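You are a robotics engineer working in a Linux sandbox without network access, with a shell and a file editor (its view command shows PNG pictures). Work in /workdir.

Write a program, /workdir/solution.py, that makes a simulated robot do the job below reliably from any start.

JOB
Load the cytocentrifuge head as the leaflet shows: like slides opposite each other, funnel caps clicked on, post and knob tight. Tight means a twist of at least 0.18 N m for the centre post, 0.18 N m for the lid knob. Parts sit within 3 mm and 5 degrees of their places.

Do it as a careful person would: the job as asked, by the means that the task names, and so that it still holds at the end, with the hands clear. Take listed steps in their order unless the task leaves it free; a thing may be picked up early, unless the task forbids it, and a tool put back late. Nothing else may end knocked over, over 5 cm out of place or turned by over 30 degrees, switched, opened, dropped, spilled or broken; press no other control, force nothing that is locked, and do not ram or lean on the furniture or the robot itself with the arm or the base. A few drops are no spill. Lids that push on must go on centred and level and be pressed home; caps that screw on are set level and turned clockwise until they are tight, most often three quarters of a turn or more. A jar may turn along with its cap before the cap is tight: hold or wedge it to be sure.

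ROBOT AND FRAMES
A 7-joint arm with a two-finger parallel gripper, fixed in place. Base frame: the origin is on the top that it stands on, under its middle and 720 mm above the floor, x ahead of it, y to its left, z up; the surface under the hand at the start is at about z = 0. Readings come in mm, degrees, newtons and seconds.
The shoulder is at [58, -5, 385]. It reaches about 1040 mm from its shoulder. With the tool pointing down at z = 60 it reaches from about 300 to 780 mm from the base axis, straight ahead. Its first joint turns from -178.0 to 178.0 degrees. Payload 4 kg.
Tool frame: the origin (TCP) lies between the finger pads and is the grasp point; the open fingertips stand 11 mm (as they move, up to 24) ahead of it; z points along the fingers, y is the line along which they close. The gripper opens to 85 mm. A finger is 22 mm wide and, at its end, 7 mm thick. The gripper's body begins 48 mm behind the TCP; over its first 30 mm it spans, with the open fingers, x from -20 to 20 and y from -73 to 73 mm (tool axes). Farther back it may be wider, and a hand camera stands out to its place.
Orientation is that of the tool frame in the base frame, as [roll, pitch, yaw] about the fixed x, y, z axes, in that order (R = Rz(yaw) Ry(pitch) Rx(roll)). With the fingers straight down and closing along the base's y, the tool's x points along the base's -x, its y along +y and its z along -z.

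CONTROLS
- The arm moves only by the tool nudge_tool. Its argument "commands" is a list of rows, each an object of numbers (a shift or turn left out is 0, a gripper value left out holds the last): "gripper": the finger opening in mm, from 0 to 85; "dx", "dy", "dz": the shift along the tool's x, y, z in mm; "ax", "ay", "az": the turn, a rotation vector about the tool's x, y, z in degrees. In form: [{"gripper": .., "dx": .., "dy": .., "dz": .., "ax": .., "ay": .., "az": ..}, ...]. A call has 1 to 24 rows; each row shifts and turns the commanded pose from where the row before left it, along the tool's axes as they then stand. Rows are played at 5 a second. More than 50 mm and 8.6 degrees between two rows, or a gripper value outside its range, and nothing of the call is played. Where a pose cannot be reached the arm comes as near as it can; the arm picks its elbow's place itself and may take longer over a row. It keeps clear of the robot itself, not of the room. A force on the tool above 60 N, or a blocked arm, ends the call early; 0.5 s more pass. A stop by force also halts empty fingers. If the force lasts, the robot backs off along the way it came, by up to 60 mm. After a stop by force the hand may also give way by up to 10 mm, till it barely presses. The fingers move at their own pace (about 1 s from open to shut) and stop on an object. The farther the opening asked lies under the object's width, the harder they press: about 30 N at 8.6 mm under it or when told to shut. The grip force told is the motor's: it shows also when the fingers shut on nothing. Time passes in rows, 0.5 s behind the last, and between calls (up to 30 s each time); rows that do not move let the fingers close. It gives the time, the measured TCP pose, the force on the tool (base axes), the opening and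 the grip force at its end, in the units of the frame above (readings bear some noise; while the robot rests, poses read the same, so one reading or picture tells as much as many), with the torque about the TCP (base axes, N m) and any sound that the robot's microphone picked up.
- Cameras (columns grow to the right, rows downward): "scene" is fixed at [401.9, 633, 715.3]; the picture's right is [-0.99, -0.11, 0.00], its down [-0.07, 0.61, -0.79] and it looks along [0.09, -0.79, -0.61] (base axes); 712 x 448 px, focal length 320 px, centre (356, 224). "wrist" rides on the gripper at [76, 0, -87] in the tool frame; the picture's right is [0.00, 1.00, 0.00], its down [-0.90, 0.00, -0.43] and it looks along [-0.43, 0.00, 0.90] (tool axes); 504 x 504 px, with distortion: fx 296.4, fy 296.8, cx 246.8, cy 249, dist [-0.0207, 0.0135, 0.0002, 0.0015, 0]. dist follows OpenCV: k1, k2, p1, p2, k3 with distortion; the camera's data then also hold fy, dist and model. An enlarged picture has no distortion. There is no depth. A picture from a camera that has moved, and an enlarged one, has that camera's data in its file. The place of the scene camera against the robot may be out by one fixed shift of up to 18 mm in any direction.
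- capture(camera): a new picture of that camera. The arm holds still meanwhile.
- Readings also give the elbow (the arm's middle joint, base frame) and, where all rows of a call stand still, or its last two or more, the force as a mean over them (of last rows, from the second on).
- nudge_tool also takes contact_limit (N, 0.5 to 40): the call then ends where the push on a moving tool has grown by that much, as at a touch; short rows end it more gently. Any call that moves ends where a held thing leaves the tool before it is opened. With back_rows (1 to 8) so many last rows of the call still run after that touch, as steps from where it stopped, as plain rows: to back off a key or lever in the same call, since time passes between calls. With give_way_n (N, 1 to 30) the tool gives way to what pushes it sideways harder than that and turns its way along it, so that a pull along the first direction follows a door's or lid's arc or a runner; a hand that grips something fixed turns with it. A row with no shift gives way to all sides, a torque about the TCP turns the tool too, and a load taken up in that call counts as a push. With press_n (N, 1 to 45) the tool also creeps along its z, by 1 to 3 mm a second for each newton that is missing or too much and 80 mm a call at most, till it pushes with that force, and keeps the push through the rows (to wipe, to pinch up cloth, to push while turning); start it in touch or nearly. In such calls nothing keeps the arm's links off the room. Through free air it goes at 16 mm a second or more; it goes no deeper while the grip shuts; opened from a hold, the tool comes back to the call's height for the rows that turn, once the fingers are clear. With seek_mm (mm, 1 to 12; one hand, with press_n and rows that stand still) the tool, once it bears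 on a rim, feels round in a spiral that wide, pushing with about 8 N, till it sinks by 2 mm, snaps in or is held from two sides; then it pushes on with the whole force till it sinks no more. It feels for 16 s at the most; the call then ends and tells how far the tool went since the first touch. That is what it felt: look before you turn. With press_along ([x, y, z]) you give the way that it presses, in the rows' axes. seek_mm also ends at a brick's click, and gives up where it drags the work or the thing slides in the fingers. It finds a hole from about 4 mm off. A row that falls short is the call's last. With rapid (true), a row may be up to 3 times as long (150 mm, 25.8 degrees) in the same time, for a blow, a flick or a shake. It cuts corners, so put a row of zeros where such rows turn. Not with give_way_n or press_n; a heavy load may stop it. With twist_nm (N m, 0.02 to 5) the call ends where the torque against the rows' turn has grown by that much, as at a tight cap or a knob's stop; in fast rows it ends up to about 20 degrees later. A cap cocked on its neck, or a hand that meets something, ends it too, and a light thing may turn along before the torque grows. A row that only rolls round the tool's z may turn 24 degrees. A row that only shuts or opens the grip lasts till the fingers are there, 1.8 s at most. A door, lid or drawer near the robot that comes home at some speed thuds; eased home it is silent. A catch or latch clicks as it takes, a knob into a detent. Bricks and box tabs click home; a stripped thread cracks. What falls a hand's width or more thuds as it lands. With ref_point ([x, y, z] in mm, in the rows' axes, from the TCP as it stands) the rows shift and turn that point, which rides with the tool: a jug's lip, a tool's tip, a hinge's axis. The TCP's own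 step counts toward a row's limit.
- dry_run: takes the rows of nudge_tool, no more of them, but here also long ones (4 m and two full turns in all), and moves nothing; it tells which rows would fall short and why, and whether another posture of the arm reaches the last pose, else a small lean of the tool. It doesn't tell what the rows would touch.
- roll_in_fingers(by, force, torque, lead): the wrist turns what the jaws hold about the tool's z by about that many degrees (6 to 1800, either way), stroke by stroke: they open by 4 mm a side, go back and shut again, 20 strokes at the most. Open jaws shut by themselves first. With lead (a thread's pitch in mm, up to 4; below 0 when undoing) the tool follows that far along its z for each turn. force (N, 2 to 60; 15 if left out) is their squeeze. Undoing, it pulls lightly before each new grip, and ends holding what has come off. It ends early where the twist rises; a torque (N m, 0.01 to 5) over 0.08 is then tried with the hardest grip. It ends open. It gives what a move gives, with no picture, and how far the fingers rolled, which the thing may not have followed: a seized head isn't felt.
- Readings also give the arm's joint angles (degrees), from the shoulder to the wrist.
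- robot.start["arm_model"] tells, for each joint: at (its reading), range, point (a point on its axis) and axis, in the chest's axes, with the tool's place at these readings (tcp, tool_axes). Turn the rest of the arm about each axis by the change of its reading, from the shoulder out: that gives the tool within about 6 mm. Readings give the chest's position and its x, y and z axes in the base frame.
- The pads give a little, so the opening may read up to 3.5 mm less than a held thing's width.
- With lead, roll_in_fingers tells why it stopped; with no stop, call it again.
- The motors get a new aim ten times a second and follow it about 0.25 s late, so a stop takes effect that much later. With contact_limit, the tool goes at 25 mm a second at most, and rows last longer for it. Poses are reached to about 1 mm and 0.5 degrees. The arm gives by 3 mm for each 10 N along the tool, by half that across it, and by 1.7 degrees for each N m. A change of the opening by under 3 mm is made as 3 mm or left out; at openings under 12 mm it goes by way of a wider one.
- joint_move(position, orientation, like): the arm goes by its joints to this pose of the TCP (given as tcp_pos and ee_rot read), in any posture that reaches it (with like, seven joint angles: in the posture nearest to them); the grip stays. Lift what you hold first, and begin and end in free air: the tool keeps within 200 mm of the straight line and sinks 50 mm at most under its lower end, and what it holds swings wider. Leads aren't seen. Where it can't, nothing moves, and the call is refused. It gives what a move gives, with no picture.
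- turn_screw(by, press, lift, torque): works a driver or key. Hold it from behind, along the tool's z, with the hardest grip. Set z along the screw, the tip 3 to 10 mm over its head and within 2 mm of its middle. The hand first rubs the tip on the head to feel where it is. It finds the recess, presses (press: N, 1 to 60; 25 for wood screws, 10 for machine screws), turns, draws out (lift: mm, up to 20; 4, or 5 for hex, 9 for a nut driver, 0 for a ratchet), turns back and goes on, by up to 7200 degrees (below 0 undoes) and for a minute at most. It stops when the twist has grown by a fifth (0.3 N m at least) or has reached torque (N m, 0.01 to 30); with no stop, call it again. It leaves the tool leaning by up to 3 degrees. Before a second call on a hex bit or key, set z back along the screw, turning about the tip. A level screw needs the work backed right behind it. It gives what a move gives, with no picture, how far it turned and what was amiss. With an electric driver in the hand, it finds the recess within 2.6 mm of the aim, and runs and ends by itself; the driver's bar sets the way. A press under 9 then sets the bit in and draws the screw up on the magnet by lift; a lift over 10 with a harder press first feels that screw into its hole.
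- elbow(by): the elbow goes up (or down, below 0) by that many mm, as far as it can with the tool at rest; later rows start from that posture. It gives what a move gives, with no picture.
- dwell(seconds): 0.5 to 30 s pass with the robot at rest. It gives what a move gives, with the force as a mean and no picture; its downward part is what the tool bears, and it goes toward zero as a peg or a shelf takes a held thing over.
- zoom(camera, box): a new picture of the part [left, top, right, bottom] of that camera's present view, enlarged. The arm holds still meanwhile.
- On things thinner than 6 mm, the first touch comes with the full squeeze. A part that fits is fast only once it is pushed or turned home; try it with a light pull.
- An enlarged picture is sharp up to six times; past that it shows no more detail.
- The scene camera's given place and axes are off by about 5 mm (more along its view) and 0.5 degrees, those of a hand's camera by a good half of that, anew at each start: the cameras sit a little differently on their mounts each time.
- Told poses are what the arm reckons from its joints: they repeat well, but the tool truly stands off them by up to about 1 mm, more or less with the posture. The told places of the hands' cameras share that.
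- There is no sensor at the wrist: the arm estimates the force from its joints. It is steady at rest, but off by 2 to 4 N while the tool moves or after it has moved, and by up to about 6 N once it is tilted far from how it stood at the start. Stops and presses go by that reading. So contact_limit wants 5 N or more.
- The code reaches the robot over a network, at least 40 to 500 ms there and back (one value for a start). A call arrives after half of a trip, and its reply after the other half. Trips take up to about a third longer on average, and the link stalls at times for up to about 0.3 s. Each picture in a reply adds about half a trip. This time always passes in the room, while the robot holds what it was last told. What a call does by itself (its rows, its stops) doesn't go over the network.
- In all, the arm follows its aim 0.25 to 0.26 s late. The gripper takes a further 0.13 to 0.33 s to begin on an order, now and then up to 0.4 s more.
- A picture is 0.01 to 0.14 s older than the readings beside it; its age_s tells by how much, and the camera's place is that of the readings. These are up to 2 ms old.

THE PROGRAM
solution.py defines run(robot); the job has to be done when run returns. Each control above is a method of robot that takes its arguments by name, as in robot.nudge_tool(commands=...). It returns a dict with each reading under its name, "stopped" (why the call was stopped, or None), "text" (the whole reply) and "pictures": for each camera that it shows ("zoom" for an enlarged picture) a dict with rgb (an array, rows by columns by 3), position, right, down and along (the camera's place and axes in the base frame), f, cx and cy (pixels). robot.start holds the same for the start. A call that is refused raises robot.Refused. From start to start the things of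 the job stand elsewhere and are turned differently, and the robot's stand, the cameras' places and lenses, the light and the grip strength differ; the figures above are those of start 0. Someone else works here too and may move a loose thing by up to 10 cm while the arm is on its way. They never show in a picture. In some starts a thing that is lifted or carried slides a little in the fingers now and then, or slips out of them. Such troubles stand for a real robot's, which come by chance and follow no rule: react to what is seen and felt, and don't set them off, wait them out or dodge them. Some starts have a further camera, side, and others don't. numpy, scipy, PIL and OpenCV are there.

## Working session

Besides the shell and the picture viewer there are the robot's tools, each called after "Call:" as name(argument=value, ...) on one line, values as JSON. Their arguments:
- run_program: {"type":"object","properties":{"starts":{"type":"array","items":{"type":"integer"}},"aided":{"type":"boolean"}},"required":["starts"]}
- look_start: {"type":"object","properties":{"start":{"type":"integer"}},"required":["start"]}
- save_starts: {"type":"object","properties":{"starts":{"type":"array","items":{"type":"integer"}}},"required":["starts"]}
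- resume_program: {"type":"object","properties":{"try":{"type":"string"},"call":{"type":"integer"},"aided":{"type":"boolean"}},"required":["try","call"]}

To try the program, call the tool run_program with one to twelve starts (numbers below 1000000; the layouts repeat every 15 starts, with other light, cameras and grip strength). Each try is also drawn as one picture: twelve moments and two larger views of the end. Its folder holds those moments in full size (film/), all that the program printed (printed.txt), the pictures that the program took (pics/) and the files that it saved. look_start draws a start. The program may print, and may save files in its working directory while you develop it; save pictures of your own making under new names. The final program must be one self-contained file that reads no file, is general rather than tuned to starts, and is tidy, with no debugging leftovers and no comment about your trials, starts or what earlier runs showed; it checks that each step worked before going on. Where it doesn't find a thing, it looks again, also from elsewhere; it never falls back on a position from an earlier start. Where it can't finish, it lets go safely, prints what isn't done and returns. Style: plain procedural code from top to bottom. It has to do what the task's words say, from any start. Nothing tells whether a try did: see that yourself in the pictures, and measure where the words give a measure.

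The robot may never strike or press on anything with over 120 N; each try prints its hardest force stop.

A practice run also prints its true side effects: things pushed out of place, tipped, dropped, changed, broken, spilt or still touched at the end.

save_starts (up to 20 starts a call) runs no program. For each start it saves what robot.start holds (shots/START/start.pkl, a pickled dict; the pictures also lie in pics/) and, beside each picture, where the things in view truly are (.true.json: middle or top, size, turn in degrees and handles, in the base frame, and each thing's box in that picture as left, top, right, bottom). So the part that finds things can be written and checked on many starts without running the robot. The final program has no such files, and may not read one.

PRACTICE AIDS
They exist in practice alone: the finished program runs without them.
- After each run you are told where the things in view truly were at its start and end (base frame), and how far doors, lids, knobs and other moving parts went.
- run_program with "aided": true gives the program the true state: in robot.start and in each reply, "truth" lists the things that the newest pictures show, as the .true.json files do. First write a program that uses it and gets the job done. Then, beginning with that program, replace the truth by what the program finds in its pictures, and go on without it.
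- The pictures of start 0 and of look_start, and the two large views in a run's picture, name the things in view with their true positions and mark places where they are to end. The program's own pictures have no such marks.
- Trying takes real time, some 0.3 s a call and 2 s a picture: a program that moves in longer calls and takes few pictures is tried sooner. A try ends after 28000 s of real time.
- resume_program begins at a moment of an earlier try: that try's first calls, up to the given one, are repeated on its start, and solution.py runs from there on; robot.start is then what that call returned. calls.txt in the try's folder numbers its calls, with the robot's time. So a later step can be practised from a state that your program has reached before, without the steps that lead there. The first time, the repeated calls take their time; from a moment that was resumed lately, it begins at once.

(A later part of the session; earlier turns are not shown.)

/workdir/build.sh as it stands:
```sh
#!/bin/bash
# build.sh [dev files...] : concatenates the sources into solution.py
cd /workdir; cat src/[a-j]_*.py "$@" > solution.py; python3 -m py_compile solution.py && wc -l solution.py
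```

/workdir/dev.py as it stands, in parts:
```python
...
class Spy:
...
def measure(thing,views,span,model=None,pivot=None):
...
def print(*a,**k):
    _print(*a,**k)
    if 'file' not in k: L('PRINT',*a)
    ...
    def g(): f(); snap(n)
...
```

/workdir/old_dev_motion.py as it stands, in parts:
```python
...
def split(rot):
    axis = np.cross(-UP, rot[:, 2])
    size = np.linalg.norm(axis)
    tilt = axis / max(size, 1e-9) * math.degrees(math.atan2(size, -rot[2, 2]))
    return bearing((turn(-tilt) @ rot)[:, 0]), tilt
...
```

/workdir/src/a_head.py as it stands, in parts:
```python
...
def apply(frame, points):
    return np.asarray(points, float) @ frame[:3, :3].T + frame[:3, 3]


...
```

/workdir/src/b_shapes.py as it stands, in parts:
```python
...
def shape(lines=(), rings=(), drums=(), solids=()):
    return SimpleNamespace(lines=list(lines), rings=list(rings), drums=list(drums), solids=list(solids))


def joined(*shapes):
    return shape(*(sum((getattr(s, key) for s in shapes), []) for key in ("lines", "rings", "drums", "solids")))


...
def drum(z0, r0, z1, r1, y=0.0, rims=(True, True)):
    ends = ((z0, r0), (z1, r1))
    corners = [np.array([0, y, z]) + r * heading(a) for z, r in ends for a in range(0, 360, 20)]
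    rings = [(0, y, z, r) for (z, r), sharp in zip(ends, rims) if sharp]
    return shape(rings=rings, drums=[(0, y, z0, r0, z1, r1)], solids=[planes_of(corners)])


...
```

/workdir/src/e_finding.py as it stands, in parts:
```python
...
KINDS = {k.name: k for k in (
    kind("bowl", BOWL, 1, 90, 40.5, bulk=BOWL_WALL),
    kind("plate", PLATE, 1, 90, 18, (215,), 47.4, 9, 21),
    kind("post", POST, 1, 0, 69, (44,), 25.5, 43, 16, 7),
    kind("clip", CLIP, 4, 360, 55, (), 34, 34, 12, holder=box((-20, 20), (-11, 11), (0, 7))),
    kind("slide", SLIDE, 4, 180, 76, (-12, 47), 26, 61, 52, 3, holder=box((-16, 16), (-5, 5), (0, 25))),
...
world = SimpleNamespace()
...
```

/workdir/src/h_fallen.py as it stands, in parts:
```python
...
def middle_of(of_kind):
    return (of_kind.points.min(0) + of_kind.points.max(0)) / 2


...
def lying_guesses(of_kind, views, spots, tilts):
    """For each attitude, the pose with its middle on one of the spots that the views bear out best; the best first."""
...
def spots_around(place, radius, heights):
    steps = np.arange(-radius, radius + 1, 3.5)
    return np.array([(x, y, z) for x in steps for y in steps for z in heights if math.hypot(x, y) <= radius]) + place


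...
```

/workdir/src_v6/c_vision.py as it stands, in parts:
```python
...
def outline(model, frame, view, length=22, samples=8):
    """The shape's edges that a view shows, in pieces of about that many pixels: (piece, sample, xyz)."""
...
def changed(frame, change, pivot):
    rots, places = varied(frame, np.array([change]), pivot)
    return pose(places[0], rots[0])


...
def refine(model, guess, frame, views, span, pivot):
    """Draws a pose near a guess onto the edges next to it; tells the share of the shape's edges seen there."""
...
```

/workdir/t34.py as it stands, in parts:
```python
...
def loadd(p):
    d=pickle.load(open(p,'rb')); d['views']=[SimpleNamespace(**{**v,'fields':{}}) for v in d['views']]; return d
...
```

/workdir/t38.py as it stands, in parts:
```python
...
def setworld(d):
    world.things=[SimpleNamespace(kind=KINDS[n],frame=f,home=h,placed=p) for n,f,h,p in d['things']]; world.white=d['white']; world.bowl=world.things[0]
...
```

```bash
cd /workdir && cat src/c_vision.py; cat t38.py t34.py | head -70
```

```text
# ---------------------------------------------------------------- matching a shape to pictures
# A view holds a picture without distortion, its camera's pose (x right, y down, z along) and the
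# solids that stand in its way.

def project(view, points):
    local = (points - view.camera[:3, 3]) @ view.camera[:3, :3]
    return local[..., :2] / np.maximum(local[..., 2:], 1.0) * view.focal + view.centre


def unproject(view, pixels, z):
    """Where the rays through these pixels meet the level z."""
    flat = (np.asarray(pixels, float) - view.centre) / view.focal
    rays = np.concatenate([flat, np.ones_like(flat[..., :1])], -1) @ view.camera[:3, :3].T
    return view.camera[:3, 3] + rays * ((z - view.camera[2, 3]) / np.minimum(rays[..., 2:], -1e-3))


def inside(view, pixels, margin=0):
    height, width = view.image.shape[:2]
    return ((pixels >= margin) & (pixels <= np.array([width, height]) - 1 - margin)).all(-1)


def hidden(points, eye, solids):
    result = np.zeros(points.shape[:-1], bool)
    for planes in solids:
        start = points @ planes[:, :3].T + planes[:, 3] + 0.06
        slope = (eye - points) @ planes[:, :3].T
        crossing = -start / np.where(np.abs(slope) < 1e-9, 1e-9, slope)
        enter = np.where(slope <= -1e-9, crossing, 0).max(-1).clip(0)
        leave = np.where(slope > -1e-9, crossing, 1).min(-1).clip(None, 1)
        result |= enter < leave
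    return result


def outline(model, frame, view, length=22, samples=8):
    """The shape's edges that a view shows, in pieces of about that many pixels: (piece, sample, xyz)."""
    eye = apply(inverse(frame), view.camera[:3, 3])
    step = length * np.linalg.norm(eye - 30 * UP) / view.focal
    lines = list(model.lines)
    for x, y, z0, r0, z1, r1 in model.drums:
        to_eye = eye - (x, y, z0)
        cosine = (r0 + (r1 - r0) / (z1 - z0) * to_eye[2]) / max(np.linalg.norm(to_eye[:2]), 1e-6)
        for side in (-1, 1) if abs(cosine) < 0.9 else ():
            out = heading(bearing(to_eye) + side * math.degrees(math.acos(cosine)))
            lines.append(np.array([(x, y, z0) + r0 * out, (x, y, z1) + r1 * out]))
    pieces = [np.zeros((0, samples, 3))]
    for a, b in lines:
        count = max(1, round(np.linalg.norm(b - a) / step))
        share = (np.arange(count * samples) + 1.5) / (count * samples + 2)
        pieces.append((a + share[:, None] * (b - a)).reshape(count, samples, 3))
    straight = np.concatenate(pieces)
    touching = sum((straight @ planes[:, :3].T + planes[:, 3]).max(-1).mean(-1) < 0.02 for planes in model.solids)
    pieces = [straight[np.broadcast_to(touching < 2, len(straight))]]
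    for x, y, z, radius in model.rings:
        count = max(6, round(2 * math.pi * radius / step))
        angle = np.arange(count * samples) * 2 * math.pi / (count * samples)
        ring = np.stack([x + radius * np.cos(angle), y + radius * np.sin(angle), np.full_like(angle, z)], -1)
        pieces.append(ring.reshape(count, samples, 3))
    pieces = np.concatenate(pieces)
    pixels = project(view, apply(frame, pieces))
    keep = inside(view, pixels, 3).all(1) & (np.linalg.norm(pixels[:, -1] - pixels[:, 0], axis=-1) > length / 5)
    pieces = pieces[keep]
    solids = model.solids + moved_solids(view.solids, inverse(frame))
    return pieces[~hidden(pieces[:, [0, samples // 2, -1]], eye, solids).any(1)]


def edge_field(view, blur):
    """Edge directions as the cosine and sine of twice the angle, near 1 in size on any clear edge."""
    if not view.fields:
        smooth = cv2.GaussianBlur(view.image.astype(np.float32), (0, 0), 1.1)
        gx, gy = cv2.Sobel(smooth, -1, 1, 0), cv2.Sobel(smooth, -1, 0, 1)
        energy = (gx * gx + gy * gy).sum(-1)
        field = np.dstack([(gx * gx - gy * gy).sum(-1), (2 * gx * gy).sum(-1)])
        view.fields[0] = (field / (energy + 6 * np.median(energy[::2, ::2]) + 1e-3)[..., None]).astype(np.float16)
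    if blur not in view.fields:
        view.fields[blur] = cv2.GaussianBlur(view.fields[0].astype(np.float32), (0, 0), blur).astype(np.float16)
    return view.fields[blur]


def agreement(view, pieces, rots, places, blur):
    """For each trial pose: how well the picture's edges run along the pieces."""
    if len(pieces) == 0:
        return np.zeros(len(rots))
    height, width = view.image.shape[:2]
    axes = view.camera[:3, :3].T
    to_camera = np.dstack([axes @ rots, (places - view.camera[:3, 3]) @ axes.T]).astype(np.float32)
    ends = np.vstack([np.concatenate([pieces[:, 0], pieces[:, -1]]).T, np.ones(2 * len(pieces))]).astype(np.float32)
    x, y, z = (to_camera[:, axis] @ ends for axis in range(3))
    scale = np.float32(view.focal) / np.maximum(z, 1)
    (u0, u1), (v0, v1) = np.hsplit(x * scale, 2), np.hsplit(y * scale, 2)
    column = ((u0 + u1) / 2 + float(view.centre[0])).round().astype(int)
    row = ((v0 + v1) / 2 + float(view.centre[1])).round().astype(int)
    seen = (column >= 0) & (column < width) & (row >= 0) & (row < height)
    field = edge_field(view, blur).reshape(-1, 2).take((row * width + column) * seen, axis=0).astype(np.float32)
    du, dv = u1 - u0, v1 - v0
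    value = (field[..., 0] * (dv * dv - du * du) - field[..., 1] * 2 * du * dv) / (du * du + dv * dv + 1e-9)
    return (value * seen).sum(1)


def varied(frame, changes, pivot):
    """Rotations and places of a pose after changes (shift, turn about a pivot), all in its own axes."""
    rots = frame[:3, :3] @ turn(changes[:, 3:])
    return rots, apply(frame, changes[:, :3] + pivot) - rots @ pivot


def changed(frame, change, pivot):
    rots, places = varied(frame, np.array([change]), pivot)
    return pose(places[0], rots[0])


def search(model, frame, views, span, pivot):
    """The best pose within a span about a guess, by a random search that narrows step by step."""
    random = np.random.default_rng(0)
    outlines = [outline(model, frame, view, 12, 2) for view in views]
    outlines = [pieces[random.permutation(len(pieces))[:170]] for pieces in outlines]
    changes = random.uniform(-1, 1, (3000, 6)) * span
    changes[:500] *= 0.3
    for blur, spread, count in ((4, 0.12, 50), (2.5, 0.06, 25), (1.5, 0.03, 10), (1, 0.015, 4), (1, 0, 1)):
        rots, places = varied(frame, changes, pivot)
        score = sum(agreement(view, pieces, rots, places, blur) for view, pieces in zip(views, outlines))
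        best = changes[np.argsort(-score)[:count]]
        changes = np.vstack([best, best[np.arange(1000) % count] + random.normal(0, spread, (1000, 6)) * span])
        changes = changes.clip(-1.3 * span, 1.3 * span)
    return changed(frame, best[0], pivot)


def find_edges(view, points, window):
    """For each piece: its normal, the offset of the edge found near it, and a weight."""
    pixels = project(view, points)
    along = pixels[:, -1] - pixels[:, 0]
    normal = along[:, ::-1] * (1, -1) / np.linalg.norm(along, axis=1, keepdims=True)
    offsets = np.arange(-window - 4, window + 5)
    grid = (pixels[:, :, None] + normal[:, None, None] * offsets[:, None]).astype(np.float32)
    strips = cv2.remap(view.image.astype(np.float32), grid.reshape(len(points), -1, 2), None, cv2.INTER_LINEAR,
                       borderMode=cv2.BORDER_REPLICATE).reshape(len(points), -1, len(offsets), 3)
    slope = np.linalg.norm(gaussian_filter1d(strips.mean(1), 1.0, axis=1, order=1), axis=-1)
    before, here, after = slope[:, 3:-5], slope[:, 4:-4], slope[:, 5:-3]
    floor = np.percentile(slope, 25) * 2.5 + 0.15
    strength = np.where((here > before) & (here >= after) & (here > floor), here / (here + 2 * floor), 0)
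    pick = (strength * np.exp(-(offsets[4:-4] / window) ** 2)).argmax(1)
    rows = np.arange(len(points))
    a, b, c = before[rows, pick], here[rows, pick], after[rows, pick]
    offset = offsets[4:-4][pick] + (0.5 * (a - c) / np.minimum(a - 2 * b + c, -1e-6)).clip(-0.5, 0.5)
    return normal, offset, strength[rows, pick]


def matches(model, frame, view, window):
    pieces = outline(model, frame, view)
    if len(pieces) == 0:
        return None
    normal, offset, weight = find_edges(view, apply(frame, pieces), window)
    return SimpleNamespace(view=view, points=pieces.mean(1), normal=normal, offset=offset, weight=weight,
                           goal=project(view, apply(frame, pieces.mean(1))) + normal * offset[:, None])


def misses(match, frame, view):
    return ((project(view, apply(frame, match.points)) - match.goal) * match.normal).sum(1) * match.weight


def share_seen(model, frame, views):
    """The share of the shape's visible edges that the pictures confirm."""
    found = [m for m in (matches(model, frame, view, 3) for view in views) if m]
    hits = sum(int(((np.abs(m.offset) < 1.6) & (m.weight > 0)).sum()) for m in found)
    return hits / max(12, sum(len(m.offset) for m in found))


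def refine(model, guess, frame, views, span, pivot):
    """Draws a pose near a guess onto the edges next to it; tells the share of the shape's edges seen there."""
    back = inverse(guess) @ frame
    change = np.concatenate([apply(back, pivot) - pivot, rotvec(back)])
    free = span > 0
    axes = np.diag(span)[free]

    def residuals(step):
        values = change + step @ axes
        trial = changed(guess, values, pivot)
        return np.concatenate([misses(m, trial, m.view) for m in found] + [values[free] / span[free]])

    for window in (5, 3, 3):
        found = [m for m in (matches(model, frame, view, window) for view in views) if m]
        step = least_squares(residuals, np.zeros(len(axes)), bounds=(-0.35, 0.35), loss="soft_l1", f_scale=0.4).x
        change = change + step @ axes
        frame = changed(guess, change, pivot)
    return frame, share_seen(model, frame, views)


def fit(model, guess, views, span, pivot=(0, 0, 0)):
    """The pose of a shape near a guess, and the share of its edges seen there.

    The span gives how far the guess may be off: along and about the shape's own x, y and z."""
    span, pivot = np.array(span, float), np.array(pivot, float)
    starts = (search(model, guess, views, span, pivot), guess)
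    return max((refine(model, guess, start, views, span, pivot) for start in starts), key=lambda result: result[1])


def mount_error_from(sights, frame):
    """How the camera truly sits, and the pose of one upright thing, from its matches in several views."""
    def unpack(values):
        return pose(values[:3], turn(values[3:6])), frame @ upright(values[6:9], values[9])

    def residuals(values):
        error, trial = unpack(values)
        for match in sights:
            match.view.camera = match.view.told @ error
        return np.concatenate([misses(m, trial, m.view) for m in sights] + [values / likely])

    likely = (3, 3, 5, 0.4, 0.4, 0.4, 50, 50, 0.1, 50)
    return unpack(least_squares(residuals, np.zeros(10), loss="soft_l1", f_scale=1.5).x)
from t34 import *
import time
cv2.setNumThreads(1)
def setworld(d):
    world.things=[SimpleNamespace(kind=KINDS[n],frame=f,home=h,placed=p) for n,f,h,p in d['things']]; world.white=d['white']; world.bowl=world.things[0]
def overlay(view,model,frame,label,size=330):
    im=bright(view.image); pc=outline(model,frame,view)
    if len(pc):
        n,off,w=find_edges(view,apply(frame,pc),3)
        for q,o,ww in zip(project(view,apply(frame,pc)),off,w):
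            for s in q[1::3]: cv2.rectangle(im,tuple(s.round().astype(int)),tuple(s.round().astype(int)+1),(0,255,0) if ww>0 and abs(o)<1.6 else (255,0,0),-1)
    im=cv2.resize(im,(size,size),interpolation=cv2.INTER_AREA); cv2.putText(im,label,(3,16),0,0.5,(255,255,0),2); return im
def tilt(f): return math.degrees(math.acos(np.clip(f[2,2],-1,1)))
if __name__=='__main__':
  for p in sys.argv[1:]:
    r,n=p.split(':'); d=loadd(f'runs/032_start{r}/drop{int(n):02d}.pkl'); setworld(d); k=KINDS[d['name']]; views=d['views'][:3]
    c=d['last'][:3,3]*(1,1,0)
    g=np.array([(x,y,z) for x in range(-150,151,3) for y in range(-150,151,3) for z in (2,) if x*x+y*y<150**2])+c
    t0=time.time(); G=lying_guesses(k,[strange_edges(v) for v in views],g,(90,0,180)); t1=time.time()
    print(p,k.name,[(x['centre'],x['tilt']) for x in d['mine']],'%.0fs'%(t1-t0))
    for s,f in G[:5]:
        t=SimpleNamespace(kind=k,frame=f); f2,sh=measure(t,views,(5,5,5,20,20,25),pivot=middle_of(k))
        print('   %.2f'%s,apply(f,middle_of(k)).round(),'->',apply(f2,middle_of(k)).round(),'tilt %.0f share %.2f'%(tilt(f2),sh))
    print('   fit %.0fs'%(time.time()-t1))
from t11 import *
import glob
def loadd(p):
    d=pickle.load(open(p,'rb')); d['views']=[SimpleNamespace(**{**v,'fields':{}}) for v in d['views']]; return d
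def bright(im): return np.ascontiguousarray(((im/max(1,np.percentile(im,99.5))).clip(0,1)**0.8*255).astype(np.uint8))
if __name__=='__main__':
  ims=[]
  for p in sorted(glob.glob(f'runs/{sys.argv[1]}/drop*.pkl'))[:12]:
    d=loadd(p); im=cv2.resize(bright(d['views'][0].image),(400,400),interpolation=cv2.INTER_AREA)
    cv2.putText(im,p[-6:-4]+' '+d['name'],(3,18),0,0.6,(255,255,0),2); ims.append(im)
  while len(ims)%4: ims.append(ims[0]*0)
  cv2.imwrite('v/a.png',np.vstack([np.hstack(ims[i:i+4]) for i in range(0,len(ims),4)])[:,:,::-1])
```

```bash
cd /workdir && grep -h "LIES" runs/033_start*/log.txt | wc -l; for s in 0 2 4; do echo == $s; grep -E "LIES" runs/033_start$s/log.txt | cut -c1-140; done
```

```text
144
== 0
85 LIES 17 funnel [694.   5.  10.] True [693.   3.  11.] tilt81 up[0.87 0.46 0.16] low-0.3 0.96
101 LIES 18 funnel [312.  77.  14.] True [313.  76.  15.] tilt81 up[0.88 0.46 0.16] low3.6 0.93
124 LIES 22 funnel [740. -68.  37.] True [740. -68.  37.] tilt0 up[-0.    0.01  1.  ] low4.4 0.89
154 LIES 24 post [333.  11.  10.] True [336.   8.  16.] tilt91 up[ 0.    1.   -0.02] low3.1 0.92
174 LIES 25 post [312.  76.  16.] True [312.  76.  16.] tilt91 up[-0.    1.   -0.02] low3.7 0.91
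194 LIES 26 post [312.  75.  56.] True [312.  75.  57.] tilt0 up[-0.  0.  1.] low4.0 0.92
243 LIES 30 knob [246. 268.  20.] True [245. 267.  19.] tilt168 up[-0.15 -0.15 -0.98] low4.7 0.87
264 LIES 31 knob [312.  77.  22.] True [305.  74.  21.] tilt86 up[-0.01  1.    0.07] low3.6 0.80
321 LIES 32 knob [305.  74.  21.] True [304.  74.  21.] tilt86 up[0.   1.   0.06] low3.6 0.77
378 LIES 33 knob [304.  72.  20.] True [304.  72.  20.] tilt86 up[0.   1.   0.06] low3.4 0.78
431 LIES 34 knob [305.  72.  20.] True [305.  72.  21.] tilt86 up[-0.01  1.    0.06] low3.6 0.76
484 LIES 35 knob [306.  72.  21.] True [305.  72.  21.] tilt86 up[-0.01  1.    0.06] low3.6 0.80
537 LIES 36 knob [306.  71.  21.] True [305.  72.  21.] tilt86 up[-0.01  1.    0.06] low3.9 0.81
590 LIES 37 knob [306.  71.  21.] True [306.  71.  21.] tilt86 up[-0.01  1.    0.06] low3.6 0.71
643 LIES 38 knob [306.  70.  20.] True [306.  70.  21.] tilt86 up[0.   1.   0.06] low3.8 0.78
671 LIES 39 knob [313.  75.  17.] True [313.  75.  16.] tilt1 up[ 0.   -0.01  1.  ] low4.7 0.87
703 LIES 42 clip [521. 148.  10.] False  0.00
716 LIES 43 clip [510. 180.  20.] True [509. 180.  19.] tilt95 up[ 0.01  1.   -0.09] low8.7 0.81
737 LIES 44 clip [509. 180.  19.] True [524. 172.  18.] tilt95 up[ 0.03  1.   -0.09] low7.8 0.84
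758 LIES 45 clip [524. 172.  18.] True [530. 169.  18.] tilt95 up[ 0.01  1.   -0.09] low7.6 0.91
779 LIES 46 clip [530. 169.  18.] True [530. 168.  18.] tilt95 up[ 0.01  1.   -0.09] low7.6 0.88
802 LIES 47 clip [312.  76.  56.] True [310.  75.  55.] tilt0 up[ 0. -0.  1.] low26.1 0.89
821 LIES 48 clip [312.  74.  55.] True [312.  75.  55.] tilt0 up[-0. -0.  1.] low26.5 0.85
839 LIES 49 clip [312.  75.  55.] True [312.  76.  55.] tilt0 up[-0.  0.  1.] low26.2 0.73
857 LIES 50 clip [313.  75.  55.] True [313.  75.  55.] tilt0 up[-0. -0.  1.] low26.4 0.93
875 LIES 51 clip [312.  75.  55.] True [312.  76.  55.] tilt0 up[-0. -0.  1.] low26.4 0.94
893 LIES 52 clip [312.  76.  55.] True [312.  77.  56.] tilt0 up[0. 0. 1.] low26.6 0.75
925 LIES 54 cap [ 549. -180.   10.] True [ 548. -179.    6.] tilt180 up[-0. -0. -1.] low0.2 0.94
958 LIES 55 cap [313.  77.  88.] False  0.30
993 LIES 56 cap [420. 100.  10.] True [424. 107.  18.] tilt90 up[-0.  1. -0.] low4.2 0.68
== 2
76 LIES 20 plate [310.  88.  10.] True [312.  87.  16.] tilt0 up[ 0. -0.  1.] low3.7 0.91
113 LIES 27 clip [583.  17.  30.] False  0.00
120 LIES 28 clip [454.  31.  10.] False  0.00
127 LIES 29 clip [608.  13.  10.] False  0.00
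141 LIES 30 clip [277. -99.  30.] False  0.00
148 LIES 31 clip [319. -36.  10.] False  0.00
158 LIES 32 clip [ 305. -106.   10.] False  0.00
175 LIES 33 clip [455. 145.  20.] True [455. 143.  21.] tilt90 up[-1.  0.  0.] low3.6 0.85
191 LIES 34 clip [313.  87.  21.] True [313.  87.  21.] tilt90 up[-1.  0.  0.] low3.5 0.82
202 LIES 35 clip [313.  87.  21.] True [313.  87.  20.] tilt90 up[-1.  0. -0.] low2.9 0.80
219 LIES 36 clip [312.  88.  34.] True [311.  88.  33.] tilt0 up[ 0. -0.  1.] low4.1 0.90
253 LIES 41 cap [ 633. -208.   10.] True [ 632. -210.   10.] tilt179 up[ 0.01  0.01 -1.  ] low3.8 0.86
269 LIES 42 cap [312.  87.  18.] True [313.  87.  18.] tilt90 up[ 0.  1. -0.] low4.1 0.79
287 LIES 43 cap [312.  88.  16.] True [309.  93.  10.] tilt1 up[-0.01  0.01  1.  ] low3.9 0.95
324 LIES 50 funnel [695. -55.  10.] False  0.00
331 LIES 51 funnel [590.   4.  30.] True [590.   1.  40.] tilt84 up[-0.96  0.25  0.11] low26.8 0.94
347 LIES 52 funnel [313.  87.  16.] True [312.  88.  15.] tilt89 up[-0.99  0.15  0.01] low3.8 0.89
365 LIES 53 funnel [313.  87.  24.] True [313.  78.  20.] tilt90 up[-0. -1.  0.] low3.8 0.92
383 LIES 54 funnel [313.  88.  21.] True [319.  91.  14.] tilt81 up[0.87 0.46 0.16] low3.2 0.93
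404 LIES 58 funnel [760. -75.  37.] True [760. -74.  37.] tilt0 up[0.   0.01 1.  ] low3.6 0.92
426 LIES 60 post [278. 103.  50.] True [277. 102.  57.] tilt0 up[ 0. -0.  1.] low3.9 0.87
460 LIES 64 knob [486. -21.  30.] True [485. -23.  29.] tilt0 up[ 0. -0.  1.] low17.7 0.85
476 LIES 65 knob [313.  87.  12.] True [312.  87.  15.] tilt0 up[0.01 0.   1.  ] low3.7 0.92
== 4
97 LIES 32 clip [664.  -4.  10.] False  0.00
104 LIES 33 clip [619. -25.  10.] False  0.00
111 LIES 34 clip [643. -49.  10.] False  0.00
125 LIES 35 clip [285. -53.  10.] False  0.00
132 LIES 36 clip [369. -84.  70.] False  0.00
139 LIES 37 clip [418.  70.  10.] False  0.00
153 LIES 38 clip [476. 229.  10.] False  0.00
160 LIES 39 clip [532.  64.  10.] False  0.00
167 LIES 40 clip [459. 141.  20.] False  0.00
182 LIES 41 clip [ 462. -240.   10.] False  0.00
189 LIES 42 clip [ 462. -272.   10.] True [ 460. -266.    1.] tilt90 up[-0.02  1.    0.  ] low-7.9 0.65
201 LIES 43 clip [ 460. -266.    1.] False  0.40
215 LIES 44 clip [ 451. -282.   10.] False  0.36
222 LIES 45 clip [ 451. -257.   10.] False  0.37
229 LIES 46 clip [ 395. -191.   10.] False  0.00
243 LIES 47 clip [ 306. -359.   10.] False  0.00
250 LIES 48 clip [ 271. -271.   10.] False  0.00
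257 LIES 49 clip [ 271. -201.   70.] False  0.00
272 LIES 50 clip [281. -63.  10.] False  0.00
279 LIES 51 clip [ 358. -150.   10.] False  0.00
286 LIES 52 clip [312. -98.  10.] False  0.00
300 LIES 53 clip [ 393. -340.   10.] False  0.00
307 LIES 54 clip [ 295. -427.   20.] False  0.00
314 LIES 55 clip [ 267. -438.   10.] False  0.00
328 LIES 56 clip [636. -42.  30.] False  0.00
335 LIES 57 clip [ 601. -175.   10.] False  0.00
342 LIES 58 clip [ 576. -199.   20.] False  0.00
356 LIES 59 clip [ 485. -336.   10.] False  0.25
363 LIES 60 clip [ 503. -326.   20.] False  0.28
370 LIES 61 clip [ 461. -361.   20.] False  0.32
384 LIES 62 clip [ 565. -222.   10.] False  0.00
391 LIES 63 clip [ 544. -229.   10.] False  0.35
398 LIES 64 clip [ 596. -198.   10.] False  0.00
414 LIES 65 clip [276. -63.  30.] False  0.00
421 LIES 66 clip [ 265. -185.   60.] False  0.00
428 LIES 67 clip [174. -94.  10.] False  0.00
443 LIES 68 clip [ 139. -326.   10.] False  0.00
450 LIES 69 clip [ 265. -448.   10.] True [ 264. -439.    1.] tilt91 up[-0.03  1.   -0.01] low-7.4 0.63
461 LIES 70 clip [ 264. -439.    1.] False  0.61
475 LIES 71 clip [ 266. -447.   10.] False  0.61
482 LIES 72 clip [ 284. -433.   10.] False  0.53
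489 LIES 73 clip [ 242. -440.   10.] False  0.54
503 LIES 74 clip [ 134. -316.   10.] False  0.00
510 LIES 75 clip [ 110. -291.   10.] False  0.00
517 LIES 76 clip [  92. -225.   10.] False  0.00
531 LIES 77 clip [ 454. -284.   10.] False  0.00
538 LIES 78 clip [ 409. -211.   10.] False  0.00
545 LIES 79 clip [ 279. -249.   20.] False  0.00
559 LIES 80 clip [ 383. -349.   10.] False  0.00
566 LIES 81 clip [ 446. -332.   20.] False  0.00
573 LIES 82 clip [ 376. -395.   10.] False  0.00
588 LIES 83 clip [273. -58.  10.] False  0.00
595 LIES 84 clip [ 322. -114.   10.] False  0.00
602 LIES 85 clip [340. -58.  40.] False  0.00
617 LIES 86 clip [ 452. -284.   10.] False  0.00
624 LIES 87 clip [ 463. -253.   60.] False  0.00
631 LIES 88 clip [ 445. -263.   10.] False  0.00
645 LIES 89 clip [ 359. -149.   10.] False  0.00
652 LIES 90 clip [ 446. -226.   60.] False  0.00
659 LIES 91 clip [ 408. -205.   10.] False  0.00
680 LIES 92 clip [276. -39.  10.] False  0.00
687 LIES 93 clip [290. -56.  30.] False  0.00
694 LIES 94 clip [335. 136.  30.] False  0.00
708 LIES 95 clip [679. -34.  10.] False  0.00
715 LIES 96 clip [644. -48.  10.] False  0.00
722 LIES 97 clip [654. -30.  10.] False  0.00
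743 LIES 98 clip [592.   3.  10.] False  0.00
750 LIES 99 clip [617. -21.  10.] False  0.00
757 LIES 100 clip [515. -77.  80.] False  0.00
771 LIES 101 clip [347. 169.  20.] False  0.00
779 LIES 102 clip [329. 148.  10.] False  0.00
786 LIES 103 clip [256. 110.  30.] False  0.00
800 LIES 104 clip [743. -41.  10.] False  0.00
807 LIES 105 clip [715. -69.  10.] False  0.00
814 LIES 106 clip [ 701. -100.   30.] False  0.00
828 LIES 107 clip [678.  59.  20.] True [680.  61.  21.] tilt90 up[ 1.  0. -0.] low3.7 0.84
845 LIES 108 clip [580. 177.  21.] True [580. 178.  21.] tilt90 up[1. 0. 0.] low3.9 0.83
862 LIES 109 clip [580. 178.  21.] True [580. 179.  21.] tilt90 up[1. 0. 0.] low3.5 0.90
878 LIES 110 clip [580. 178.  33.] True [580. 179.  33.] tilt0 up[ 0. -0.  1.] low4.1 0.93
915 LIES 115 post [629. 272.  50.] True [629. 273.  56.] tilt0 up[ 0. -0.  1.] low3.6 0.90
949 LIES 119 cap [337. -42.  10.] True [338. -43.   6.] tilt180 up[ 0.  0. -1.] low-0.2 0.78
965 LIES 120 cap [580. 178.  10.] True [580. 178.   9.] tilt180 up[ 0.01  0.   -1.  ] low3.5 0.90
982 LIES 121 cap [580. 177.  18.] True [579. 177.  18.] tilt90 up[ 0.    1.   -0.01] low4.1 0.79
999 LIES 122 cap [580. 176.  17.] True [575. 175.  10.] tilt179 up[ 0.01  0.   -1.  ] low3.6 0.88
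1024 LIES 123 cap [576. 175.   9.] True [575. 176.  10.] tilt179 up[ 0.02 -0.   -1.  ] low3.6 0.89
1049 LIES 124 cap [575. 175.  10.] True [575. 176.  10.] tilt179 up[ 0.01 -0.   -1.  ] low3.8 0.90
1074 LIES 125 cap [575. 175.  10.] True [575. 176.  11.] tilt5 up[ 0.07 -0.06  1.  ] low4.3 0.83
1090 LIES 126 cap [580. 178.  12.] True [580. 178.   9.] tilt180 up[ 0.    0.01 -1.  ] low3.6 0.93
1107 LIES 127 cap [580. 178.  18.] True [578. 179.  18.] tilt90 up[-0.  1.  0.] low4.1 0.78
1129 LIES 128 cap [580. 177.  17.] True [576. 176.  10.] tilt1 up[ 0.01 -0.02  1.  ] low3.9 0.88
1162 LIES 133 knob [662. 191.  20.] True [660. 190.  15.] tilt0 up[-0.01  0.    1.  ] low3.6 0.95
```

```bash
cd /workdir && head -12 t11.py; cat > t49.py <<'EOF'
from t38 import *
def fits_of(thing, views, place):
    k=thing.kind; mid=middle_of(k)
    def rated(guess, span):
        thing.frame = guess
        frame, share = measure(thing, views, span, pivot=mid)
        pieces = sum(len(outline(k.model, frame, view)) for view in views)
        return share * pieces / (pieces + 12), frame, share, pieces
    guesses = lying_guesses(k, views, spots_around(place, 14, range(-12, 13, 4)), range(0, 181, 45))
    fits = sorted((rated(guess, (5, 5, 5, 20, 20, 25)) for _, guess in guesses[:12]), key=lambda result: -result[0])
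    out=[rated(g[1], (2, 2, 2, 6, 6, 8)) for g in fits[:4]]
    if not out: return [],[]
    out.sort(key=lambda r:-r[0]); best=out[0][1]
    flips=[rated(changed(best,(0,0,0,*ax),mid),(2,2,2,6,6,8)) for ax in 180*np.eye(3)[:3 if k.period else 1]]
    return out,flips
if __name__=='__main__':
  for p in sys.argv[1:]:
    r,n=p.split(':'); d=loadd(f'runs/033_start{r}/f{int(n):03d}.pkl'); setworld(d); k=KINDS[d['name']]
    for t in world.things: t.fallen=False
    t=SimpleNamespace(kind=k,frame=None)
    out,flips=fits_of(t,d['views'],d['place'])
    f=lambda r:'z%s %.2f(%.2f n%d e%.0f) low%.1f'%(np.array2string(r[1][:3,2],precision=1,suppress_small=True),r[0],r[2],r[3],r[3]*(r[2]-0.6),apply(r[1],k.points)[:,2].min())
    print(p,k.name,' | '.join(map(f,out[:1])),' FLIP ',' | '.join(map(f,flips)),flush=True)
EOF
./build.sh; (python3 t49.py 4:119 4:120 4:121 4:122 4:124 4:125 4:126 4:127 4:128 4:42 4:69 > o1.txt 2>&1 &); python3 t49.py 2:41 2:42 2:43 0:54 0:56 2:33 2:35 0:31 0:30 0:43 > o2.txt 2>&1; sleep 20; cat o1.txt o2.txt
```

```text
import pickle,sys
from solution import *
np.set_printoptions(precision=2,suppress=True,linewidth=200)
def loadf(p):
    d=pickle.load(open(p,'rb')); d['views']=[SimpleNamespace(**{**v,'fields':{}}) for v in d['views']]; return d
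if __name__=='__main__':
  d=loadf('runs/015_start0/f078.pkl'); m=KINDS[d['name']].model; v=d['views']
  print(d['guess'],d['span'],d['pivot'],len(outline(m,d['guess'],v[0])),len(outline(m,d['guess'],v[0],12,2)))
  s=search(m,d['guess'],v,d['span'],np.array(d['pivot'],float)); e=inverse(d['guess'])@s; print(e[:3,3],rotvec(e),share_seen(m,s,v),share_seen(m,d['guess'],v))
  f,sh=fit(m,d['guess'],v,d['span'],d['pivot']); e=inverse(d['guess'])@f; print(e[:3,3],rotvec(e),sh)
1788 solution.py
4:119 cap z[ 0. -0. -1.] 0.71(0.78 n123 e22) low-0.2  FLIP  z[-0.1 -0.   1. ] 0.59(0.66 n106 e6) low0.2
4:120 cap z[ 0. -0. -1.] 0.82(0.90 n122 e37) low3.5  FLIP  z[-0.1  0.1  1. ] 0.70(0.78 n104 e19) low3.8
4:121 cap z[ 0.  1. -0.] 0.72(0.79 n111 e21) low4.1  FLIP  z[-0. -1. -0.] 0.68(0.74 n125 e18) low3.7
4:122 cap z[ 0.  0. -1.] 0.80(0.88 n125 e35) low3.6  FLIP  z[-0.1  0.1  1. ] 0.67(0.75 n103 e15) low3.9
4:124 cap z[ 0.  0. -1.] 0.82(0.90 n123 e37) low3.8  FLIP  z[-0.1  0.1  1. ] 0.75(0.83 n107 e25) low4.3
4:125 cap z[-0.1  0.1  1. ] 0.74(0.83 n105 e24) low4.3  FLIP  z[ 0. -0. -1.] 0.76(0.84 n123 e29) low3.7
4:126 cap z[ 0. -0. -1.] 0.85(0.93 n122 e41) low3.6  FLIP  z[0.  0.1 1. ] 0.74(0.82 n111 e24) low3.9
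4:127 cap z[-0. -1.  0.] 0.71(0.78 n125 e22) low4.1  FLIP  z[ 0.  1. -0.] 0.61(0.68 n111 e8) low4.4
4:128 cap z[-0. -0.  1.] 0.79(0.88 n109 e31) low3.9  FLIP  z[ 0.1 -0.  -1. ] 0.53(0.58 n121 e-3) low2.5
4:42 clip z[0.7 0.7 0. ] 0.67(0.71 n210 e23) low-7.9  FLIP  z[-0.7 -0.7  0. ] 0.46(0.48 n343 e-41) low-7.9 | z[-0.7 -0.7  0. ] 0.64(0.68 n197 e16) low-7.9 | z[0.7 0.7 0. ] 0.47(0.49 n368 e-41) low-7.9
4:69 clip z[-0.8 -0.7 -0. ] 0.66(0.70 n195 e20) low-7.4  FLIP  z[0.8 0.7 0. ] 0.48(0.50 n355 e-37) low-7.6 | z[0.8 0.7 0. ] 0.57(0.61 n190 e1) low-7.7 | z[-0.8 -0.7  0. ] 0.42(0.44 n366 e-59) low-7.1
2:41 cap z[-0.  0. -1.] 0.79(0.86 n122 e32) low3.8  FLIP  z[-0.1 -0.1  1. ] 0.72(0.80 n106 e21) low4.2
2:42 cap z[-1. -0. -0.] 0.72(0.79 n120 e23) low4.1  FLIP  z[ 1.  0. -0.] 0.66(0.74 n107 e15) low3.5
2:43 cap z[0. 0. 1.] 0.86(0.95 n108 e38) low3.9  FLIP  z[-0.  -0.1 -1. ] 0.51(0.57 n122 e-4) low2.1
0:54 cap z[-0.  0. -1.] 0.86(0.94 n123 e42) low0.2  FLIP  z[-0.  -0.1  1. ] 0.74(0.82 n105 e23) low0.4
0:56 cap z[-0.8  0.6 -0. ] 0.71(0.77 n137 e23) low4.2  FLIP  z[ 0.8 -0.6 -0. ] 0.63(0.70 n119 e11) low4.1
2:33 clip z[-0.9  0.5  0. ] 0.83(0.87 n312 e83) low3.6  FLIP  z[ 0.9 -0.5 -0. ] 0.59(0.62 n293 e5) low3.7 | z[ 0.9 -0.5 -0. ] 0.68(0.71 n318 e35) low3.7 | z[-0.9  0.5  0. ] 0.59(0.62 n277 e5) low3.5
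2:35 clip z[-0.7  0.7 -0. ] 0.77(0.80 n315 e63) low2.9  FLIP  z[ 0.7 -0.7  0. ] 0.55(0.57 n281 e-9) low3.0 | z[ 0.7 -0.7 -0. ] 0.67(0.69 n318 e29) low2.7 | z[-0.7  0.7 -0. ] 0.57(0.60 n279 e-0) low2.9
0:31 knob z[ 0.5 -0.9  0.1] 0.74(0.80 n146 e29) low3.6  FLIP  z[-0.4  0.9 -0.1] 0.43(0.47 n145 e-19) low3.1
0:30 knob z[-0.2  0.1 -1. ] 0.80(0.87 n149 e40) low4.7  FLIP  z[ 0.2 -0.2  1. ] 0.54(0.59 n122 e-1) low1.5
0:43 clip z[ 0.7  0.8 -0.1] 0.81(0.86 n203 e53) low8.7  FLIP  z[-0.6 -0.8  0.1] 0.49(0.51 n363 e-33) low7.8 | z[-0.6 -0.8  0.1] 0.68(0.72 n205 e24) low7.8 | z[ 0.6  0.8 -0.1] 0.49(0.50 n355 e-35) low7.7
```

```bash
cd /workdir && python3 -c "
import cv2,numpy as np
ims=[cv2.imread('runs/033_start4/f%03d.jpg'%n) for n in (121,127,125)]
ims=[np.hstack([h[h.shape[0]//4:-h.shape[0]//4, h.shape[1]//4:-h.shape[1]//4] for h in np.hsplit(i,3)]) for i in ims]
cv2.imwrite('v/a.png',np.vstack([cv2.resize(i,(990,330)) for i in ims]))"
```

```text
(no output)
```

View /workdir/v/a.png

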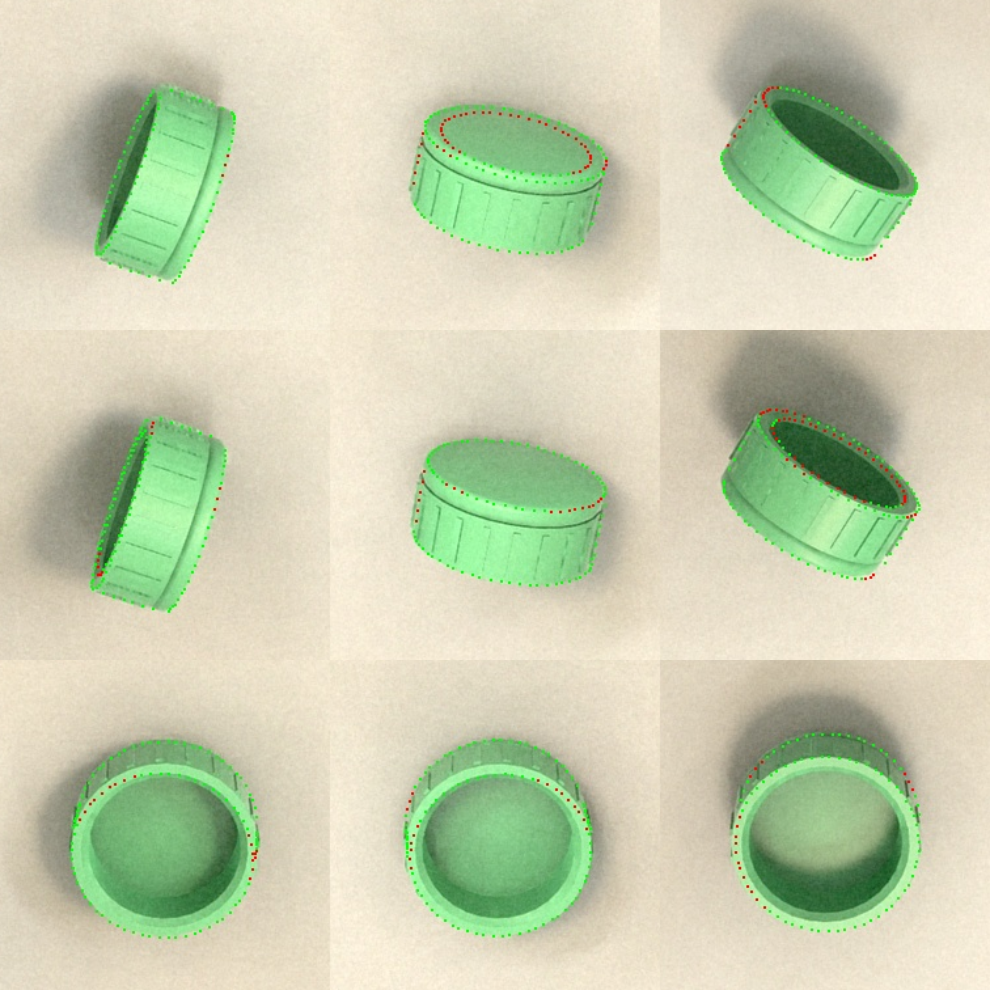

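```bash
cd /workdir && cat > t50.py <<'EOF'
from t38 import *
D=[loadd(f'runs/033_start{r}/f{n:03d}.pkl') for r,n in ((4,127),(2,42),(0,56),(4,126),(0,54),(2,41),(4,128),(2,43))]
def cap(z0=0,ro=13.8,ri=11.4,zt=11.6,rt=13.4,g=None,rd=13.8):
    return joined(drum(z0, min(ro,rd), 10.5, rd, rims=(False, False)), shape(rings=[(0,0,z0,ro),(0, 0, zt, rt), (0, 0, z0, ri)]+([(0,0,g,13.85)] if g else [])))
def score(m):
    out=[]
    for d in D:
        sp=np.array((2,2,2,6,6,0.)); f=d['frame']
        for _ in range(2): f,s=refine(m,f,f,d['views'],sp,np.array((0,0,6.)))
        out.append(s)
    return np.array(out)
print('base',score(cap()))
for key,vals in dict(z0=(-0.5,0.5,1.0),ro=(13.2,13.5),ri=(11.0,11.2,11.7),zt=(11,12),rt=(12.8,13.1),g=(8,8.5,9,9.5),rd=(13.5,)).items():
    for v in vals: s=score(cap(**{key:v})); print(key,v,s,s.mean().round(3),flush=True)
EOF
python3 t50.py
```

```text
base [0.77 0.78 0.68 0.93 0.94 0.88 0.86 0.92]
z0 -0.5 [0.69 0.72 0.67 0.89 0.92 0.86 0.87 0.92] 0.819
z0 0.5 [0.62 0.63 0.61 0.92 0.93 0.93 0.83 0.89] 0.795
z0 1.0 [0.58 0.45 0.54 0.89 0.88 0.93 0.78 0.83] 0.735
ro 13.2 [0.67 0.7  0.61 0.65 0.64 0.62 0.68 0.7 ] 0.66
ro 13.5 [0.75 0.7  0.64 0.69 0.74 0.68 0.76 0.79] 0.718
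ri 11.0 [0.74 0.79 0.65 0.82 0.84 0.83 0.86 0.92] 0.808
ri 11.2 [0.74 0.75 0.66 0.93 0.91 0.9  0.86 0.92] 0.834
ri 11.7 [0.85 0.76 0.7  0.77 0.75 0.76 0.86 0.92] 0.796
zt 11 [0.64 0.6  0.51 0.91 0.93 0.86 0.77 0.87] 0.761
zt 12 [0.72 0.66 0.65 0.9  0.93 0.88 0.87 0.94] 0.82
rt 12.8 [0.68 0.69 0.58 0.91 0.93 0.86 0.59 0.55] 0.724
rt 13.1 [0.73 0.72 0.63 0.91 0.93 0.86 0.64 0.69] 0.765
g 8 [0.69 0.66 0.61 0.84 0.85 0.83 0.81 0.87] 0.77
g 8.5 [0.7  0.74 0.72 0.87 0.89 0.83 0.82 0.85] 0.802
g 9 [0.82 0.8  0.71 0.89 0.92 0.88 0.8  0.85] 0.833
g 9.5 [0.8  0.76 0.71 0.95 0.96 0.9  0.82 0.83] 0.84
rd 13.5 [0.77 0.76 0.66 0.95 0.95 0.87 0.86 0.9 ] 0.839
```

```bash
cd /workdir && awk '$1>=243 && $1<=300' runs/033_start0/log.txt | sed 's/ F \[[^]]*\] Tz [-0-9.]*//; s/{.contact_limit.: \([0-9]*\)}/cl\1/' | cut -c1-200 | head -50
```

```text
243 LIES 30 knob [246. 268.  20.] True [245. 267.  19.] tilt168 up[-0.15 -0.15 -0.98] low4.7 0.87
243 REGRASP knob w 34 op 43.0 flaw -18 lean 18/60 -> [312.  75.  24.] tilt90 up[0. 1. 0.] low7.0
244 nudge_tool 24  t648/578 [229.2 278.9 190.3] op 43.2 0.1 J [   1   66  -90  125 -114  -68   26] 
245 nudge_tool 24  t653/581 [229.6 283.2 117.6] op 43.2 0.0 J [ 28  82 -85 121 -99 -99 166] 
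246 nudge_tool 3  t654/582 [230.1 283.2  82. ] op 43.2 0.0 J [ 29  86 -81 121 -94 -97 165] 
247 nudge_tool 5 cl12 t658/585 [240.7 272.5  33.1] op 43.9 2.3 J [ 27  91 -76 122 -86 -95 166] 
248 nudge_tool 3  t660/588 [241.5 273.   34.4] op 32.4 29.2 J [ 27  90 -76 122 -86 -95 166] 
249 nudge_tool 7  t662/591 [241.8 271.5  64.4] op 32.4 29.5 J [ 27  87 -79 122 -91 -96 166] 
250 elbow 0 {'by': 200} t664/593 [242.  271.6  64.6] op 32.4 29.3 J [  41   58  -43  122 -104  -54  173] 
251 nudge_tool 24  t670/600 [276.5 166.4 179.6] op 32.4 29.0 J [  -6   49  -80  141 -105  -60   76] 
252 nudge_tool 22  t674/606 [304.5  87.4 102.2] op 32.4 29.5 J [  49   70  -29  122 -114  -80  -22] 
253 nudge_tool 24 cl9 t680/611 [303.5  87.6  39. ] op 32.4 29.9 J [  50   79  -25  117 -110  -77  -25] 
254 nudge_tool 14 cl9 t682/614 [303.5  88.   31.3] op 32.4 28.9 J [  50   81  -25  116 -109  -78  -26] stopped in row 10: the force on the tool changed by as much as was asked; the commanded pose now 
255 nudge_tool 3  t684/616 [303.5  88.   31.2] op 42.8 0.1 J [  50   81  -25  116 -109  -78  -26] 
256 nudge_tool 4  t685/617 [279.6 129.1  58.6] op 42.8 0.1 J [  54   77  -29  113 -117  -82  -22] 
257 nudge_tool 24  t691/620 [333.   82.5 177.2] op 85.1 0.1 J [ -33   51  -78  132 -115  -57  110] 
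259 elbow 0 {'by': 200} t693/621 [333.4  82.7 177.3] op 85.1 0.1 J [  -6   26  -29  133 -153  -27  152] 
260 nudge_tool 17  t697/624 [315.7  55.6 177.5] op 85.1 0.1 J [  -9   23  -26  137 -155  -24   58] 
262 nudge_tool 24  t703/627 [304.   90.7 189.9] op 85.1 0.0 J [ -33   57  -90  136 -114  -67  176] 
263 nudge_tool 6  t705/628 [301.4  95.7 177.5] op 85.1 0.0 J [ -18   95 -120  137 -110 -114  175] 
264 LIES 31 knob [312.  77.  22.] True [305.  74.  21.] tilt86 up[-0.01  1.    0.07] low3.6 0.80
264 REGRASP knob w 34 op 43.0 flaw -18 lean 56/30 -> [312.  75.  18.] tilt0 up[0. 0. 1.] low7.0
265 elbow 0 {'by': 200} t710/636 [301.5  95.6 177.5] op 85.1 0.1 J [ -18   95 -120  137 -110 -114  175] 
266 nudge_tool 13  t712/636 [302.5  92.8 190.2] op 43.2 0.1 J [ -19   97 -127  136 -113 -118  175] 
267 elbow 0 {'by': 200} t712/637 [302.6  92.7 190.3] op 43.2 0.1 J [ -19   97 -127  136 -113 -118  175] 
268 nudge_tool 24  t718/640 [315.5  61.4 190.5] op 43.2 0.1 J [  -9   58  -85  141 -107  -87   12] 
269 nudge_tool 24  t723/643 [328.9  28.4 190.1] op 43.2 0.0 J [ -39   64  -51   97 -164  -81  -48] 
270 nudge_tool 10  t726/644 [332.1  21.7  59.4] op 43.2 0.0 J [ -62   87  -54  102 -152  -61  -65] 
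271 nudge_tool 5 cl12 t729/646 [310.8  62.4  29.3] op 43.2 0.0 J [ -60   91  -51  106 -149  -52  -67] 
272 nudge_tool 3  t731/648 [310.9  62.3  29.4] op 34.0 30.0 J [ -60   91  -51  106 -149  -52  -67] 
273 nudge_tool 7  t733/649 [311.2  62.2  63.7] op 34.0 29.6 J [ -60   87  -54  109 -150  -54  -70] 
274 nudge_tool 24  t738/655 [317.5  72.4 196.1] op 34.0 30.0 J [   9   21  -11  130 -170  -36 -176] 
275 nudge_tool 13  t739/656 [318.3  71.9 196.4] op 34.0 29.7 J [  13   23   -6  126 -174  -41 -176] 
276 nudge_tool 24  t745/661 [318.2  71.9 196.3] op 34.0 29.7 J [ -26   21  -48  142 -137  -20  -35] 
277 nudge_tool 24  t750/666 [318.1  71.5 196.7] op 34.0 30.1 J [ -26   72  -90  117 -124  -93  120] 
278 nudge_tool 24  t754/670 [317.3  72.2 195.9] op 34.0 29.2 J [  -3   82 -108  142 -112 -118  175] 
279 nudge_tool 24  t754/671 [316.3  71.8 195.8] op 34.0 29.6 J [  -3   82 -108  143 -112 -117  176] 
280 nudge_tool 6  t756/672 [313.   75.4 149.2] op 34.0 30.2 J [  -2   80  -93  145 -100 -107  175] 
281 elbow 0 {'by': 200} t756/673 [312.9  75.5 149.2] op 34.0 29.7 J [  -2   80  -93  145 -100 -107  175] 
282 nudge_tool 24  t758/674 [311.4  75.6 196.1] op 34.0 29.4 J [  -2   82 -108  142 -113 -118  175] 
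283 nudge_tool 16  t758/675 [310.4  75.4 196.2] op 34.0 30.2 J [  -2   82 -108  142 -113 -117  176] 
284 elbow 0 {'by': 200} t759/675 [310.3  75.4 196. ] op 34.0 30.1 J [  -2   82 -108  142 -113 -117  176] 
285 nudge_tool 24  t760/676 [307.3  76.  195.9] op 34.0 30.0 J [  -1   82 -108  143 -113 -117  175] 
286 nudge_tool 15  t761/677 [306.1  75.8 194.8] op 34.0 29.9 J [  -1   82 -109  144 -114 -118  176] 
286 PRINT the arm did not get to [320.  76. 102.]: fell short
287 elbow 0 {'by': 200} t762/678 [306.1  75.8 194.8] op 34.0 29.9 J [  -1   82 -109  144 -114 -117  176] 
288 nudge_tool 21  t763/679 [302.9  75.6 194.8] op 34.0 29.7 J [  -3   83 -113  144 -114 -118  176] 
289 elbow 0 {'by': 200} t764/679 [302.8  75.6 194.8] op 34.0 30.0 J [  -3   83 -112  144 -114 -118  176] 
290 nudge_tool 24  t764/680 [301.4  75.1 195.2] op 34.0 29.8 J [  -3   83 -112  144 -115 -117  175] 
291 nudge_tool 24  t766/681 [302.8  76.1 195.2] op 34.0 30.2 J [ -10   71 -103  145 -109 -100  176] 
```

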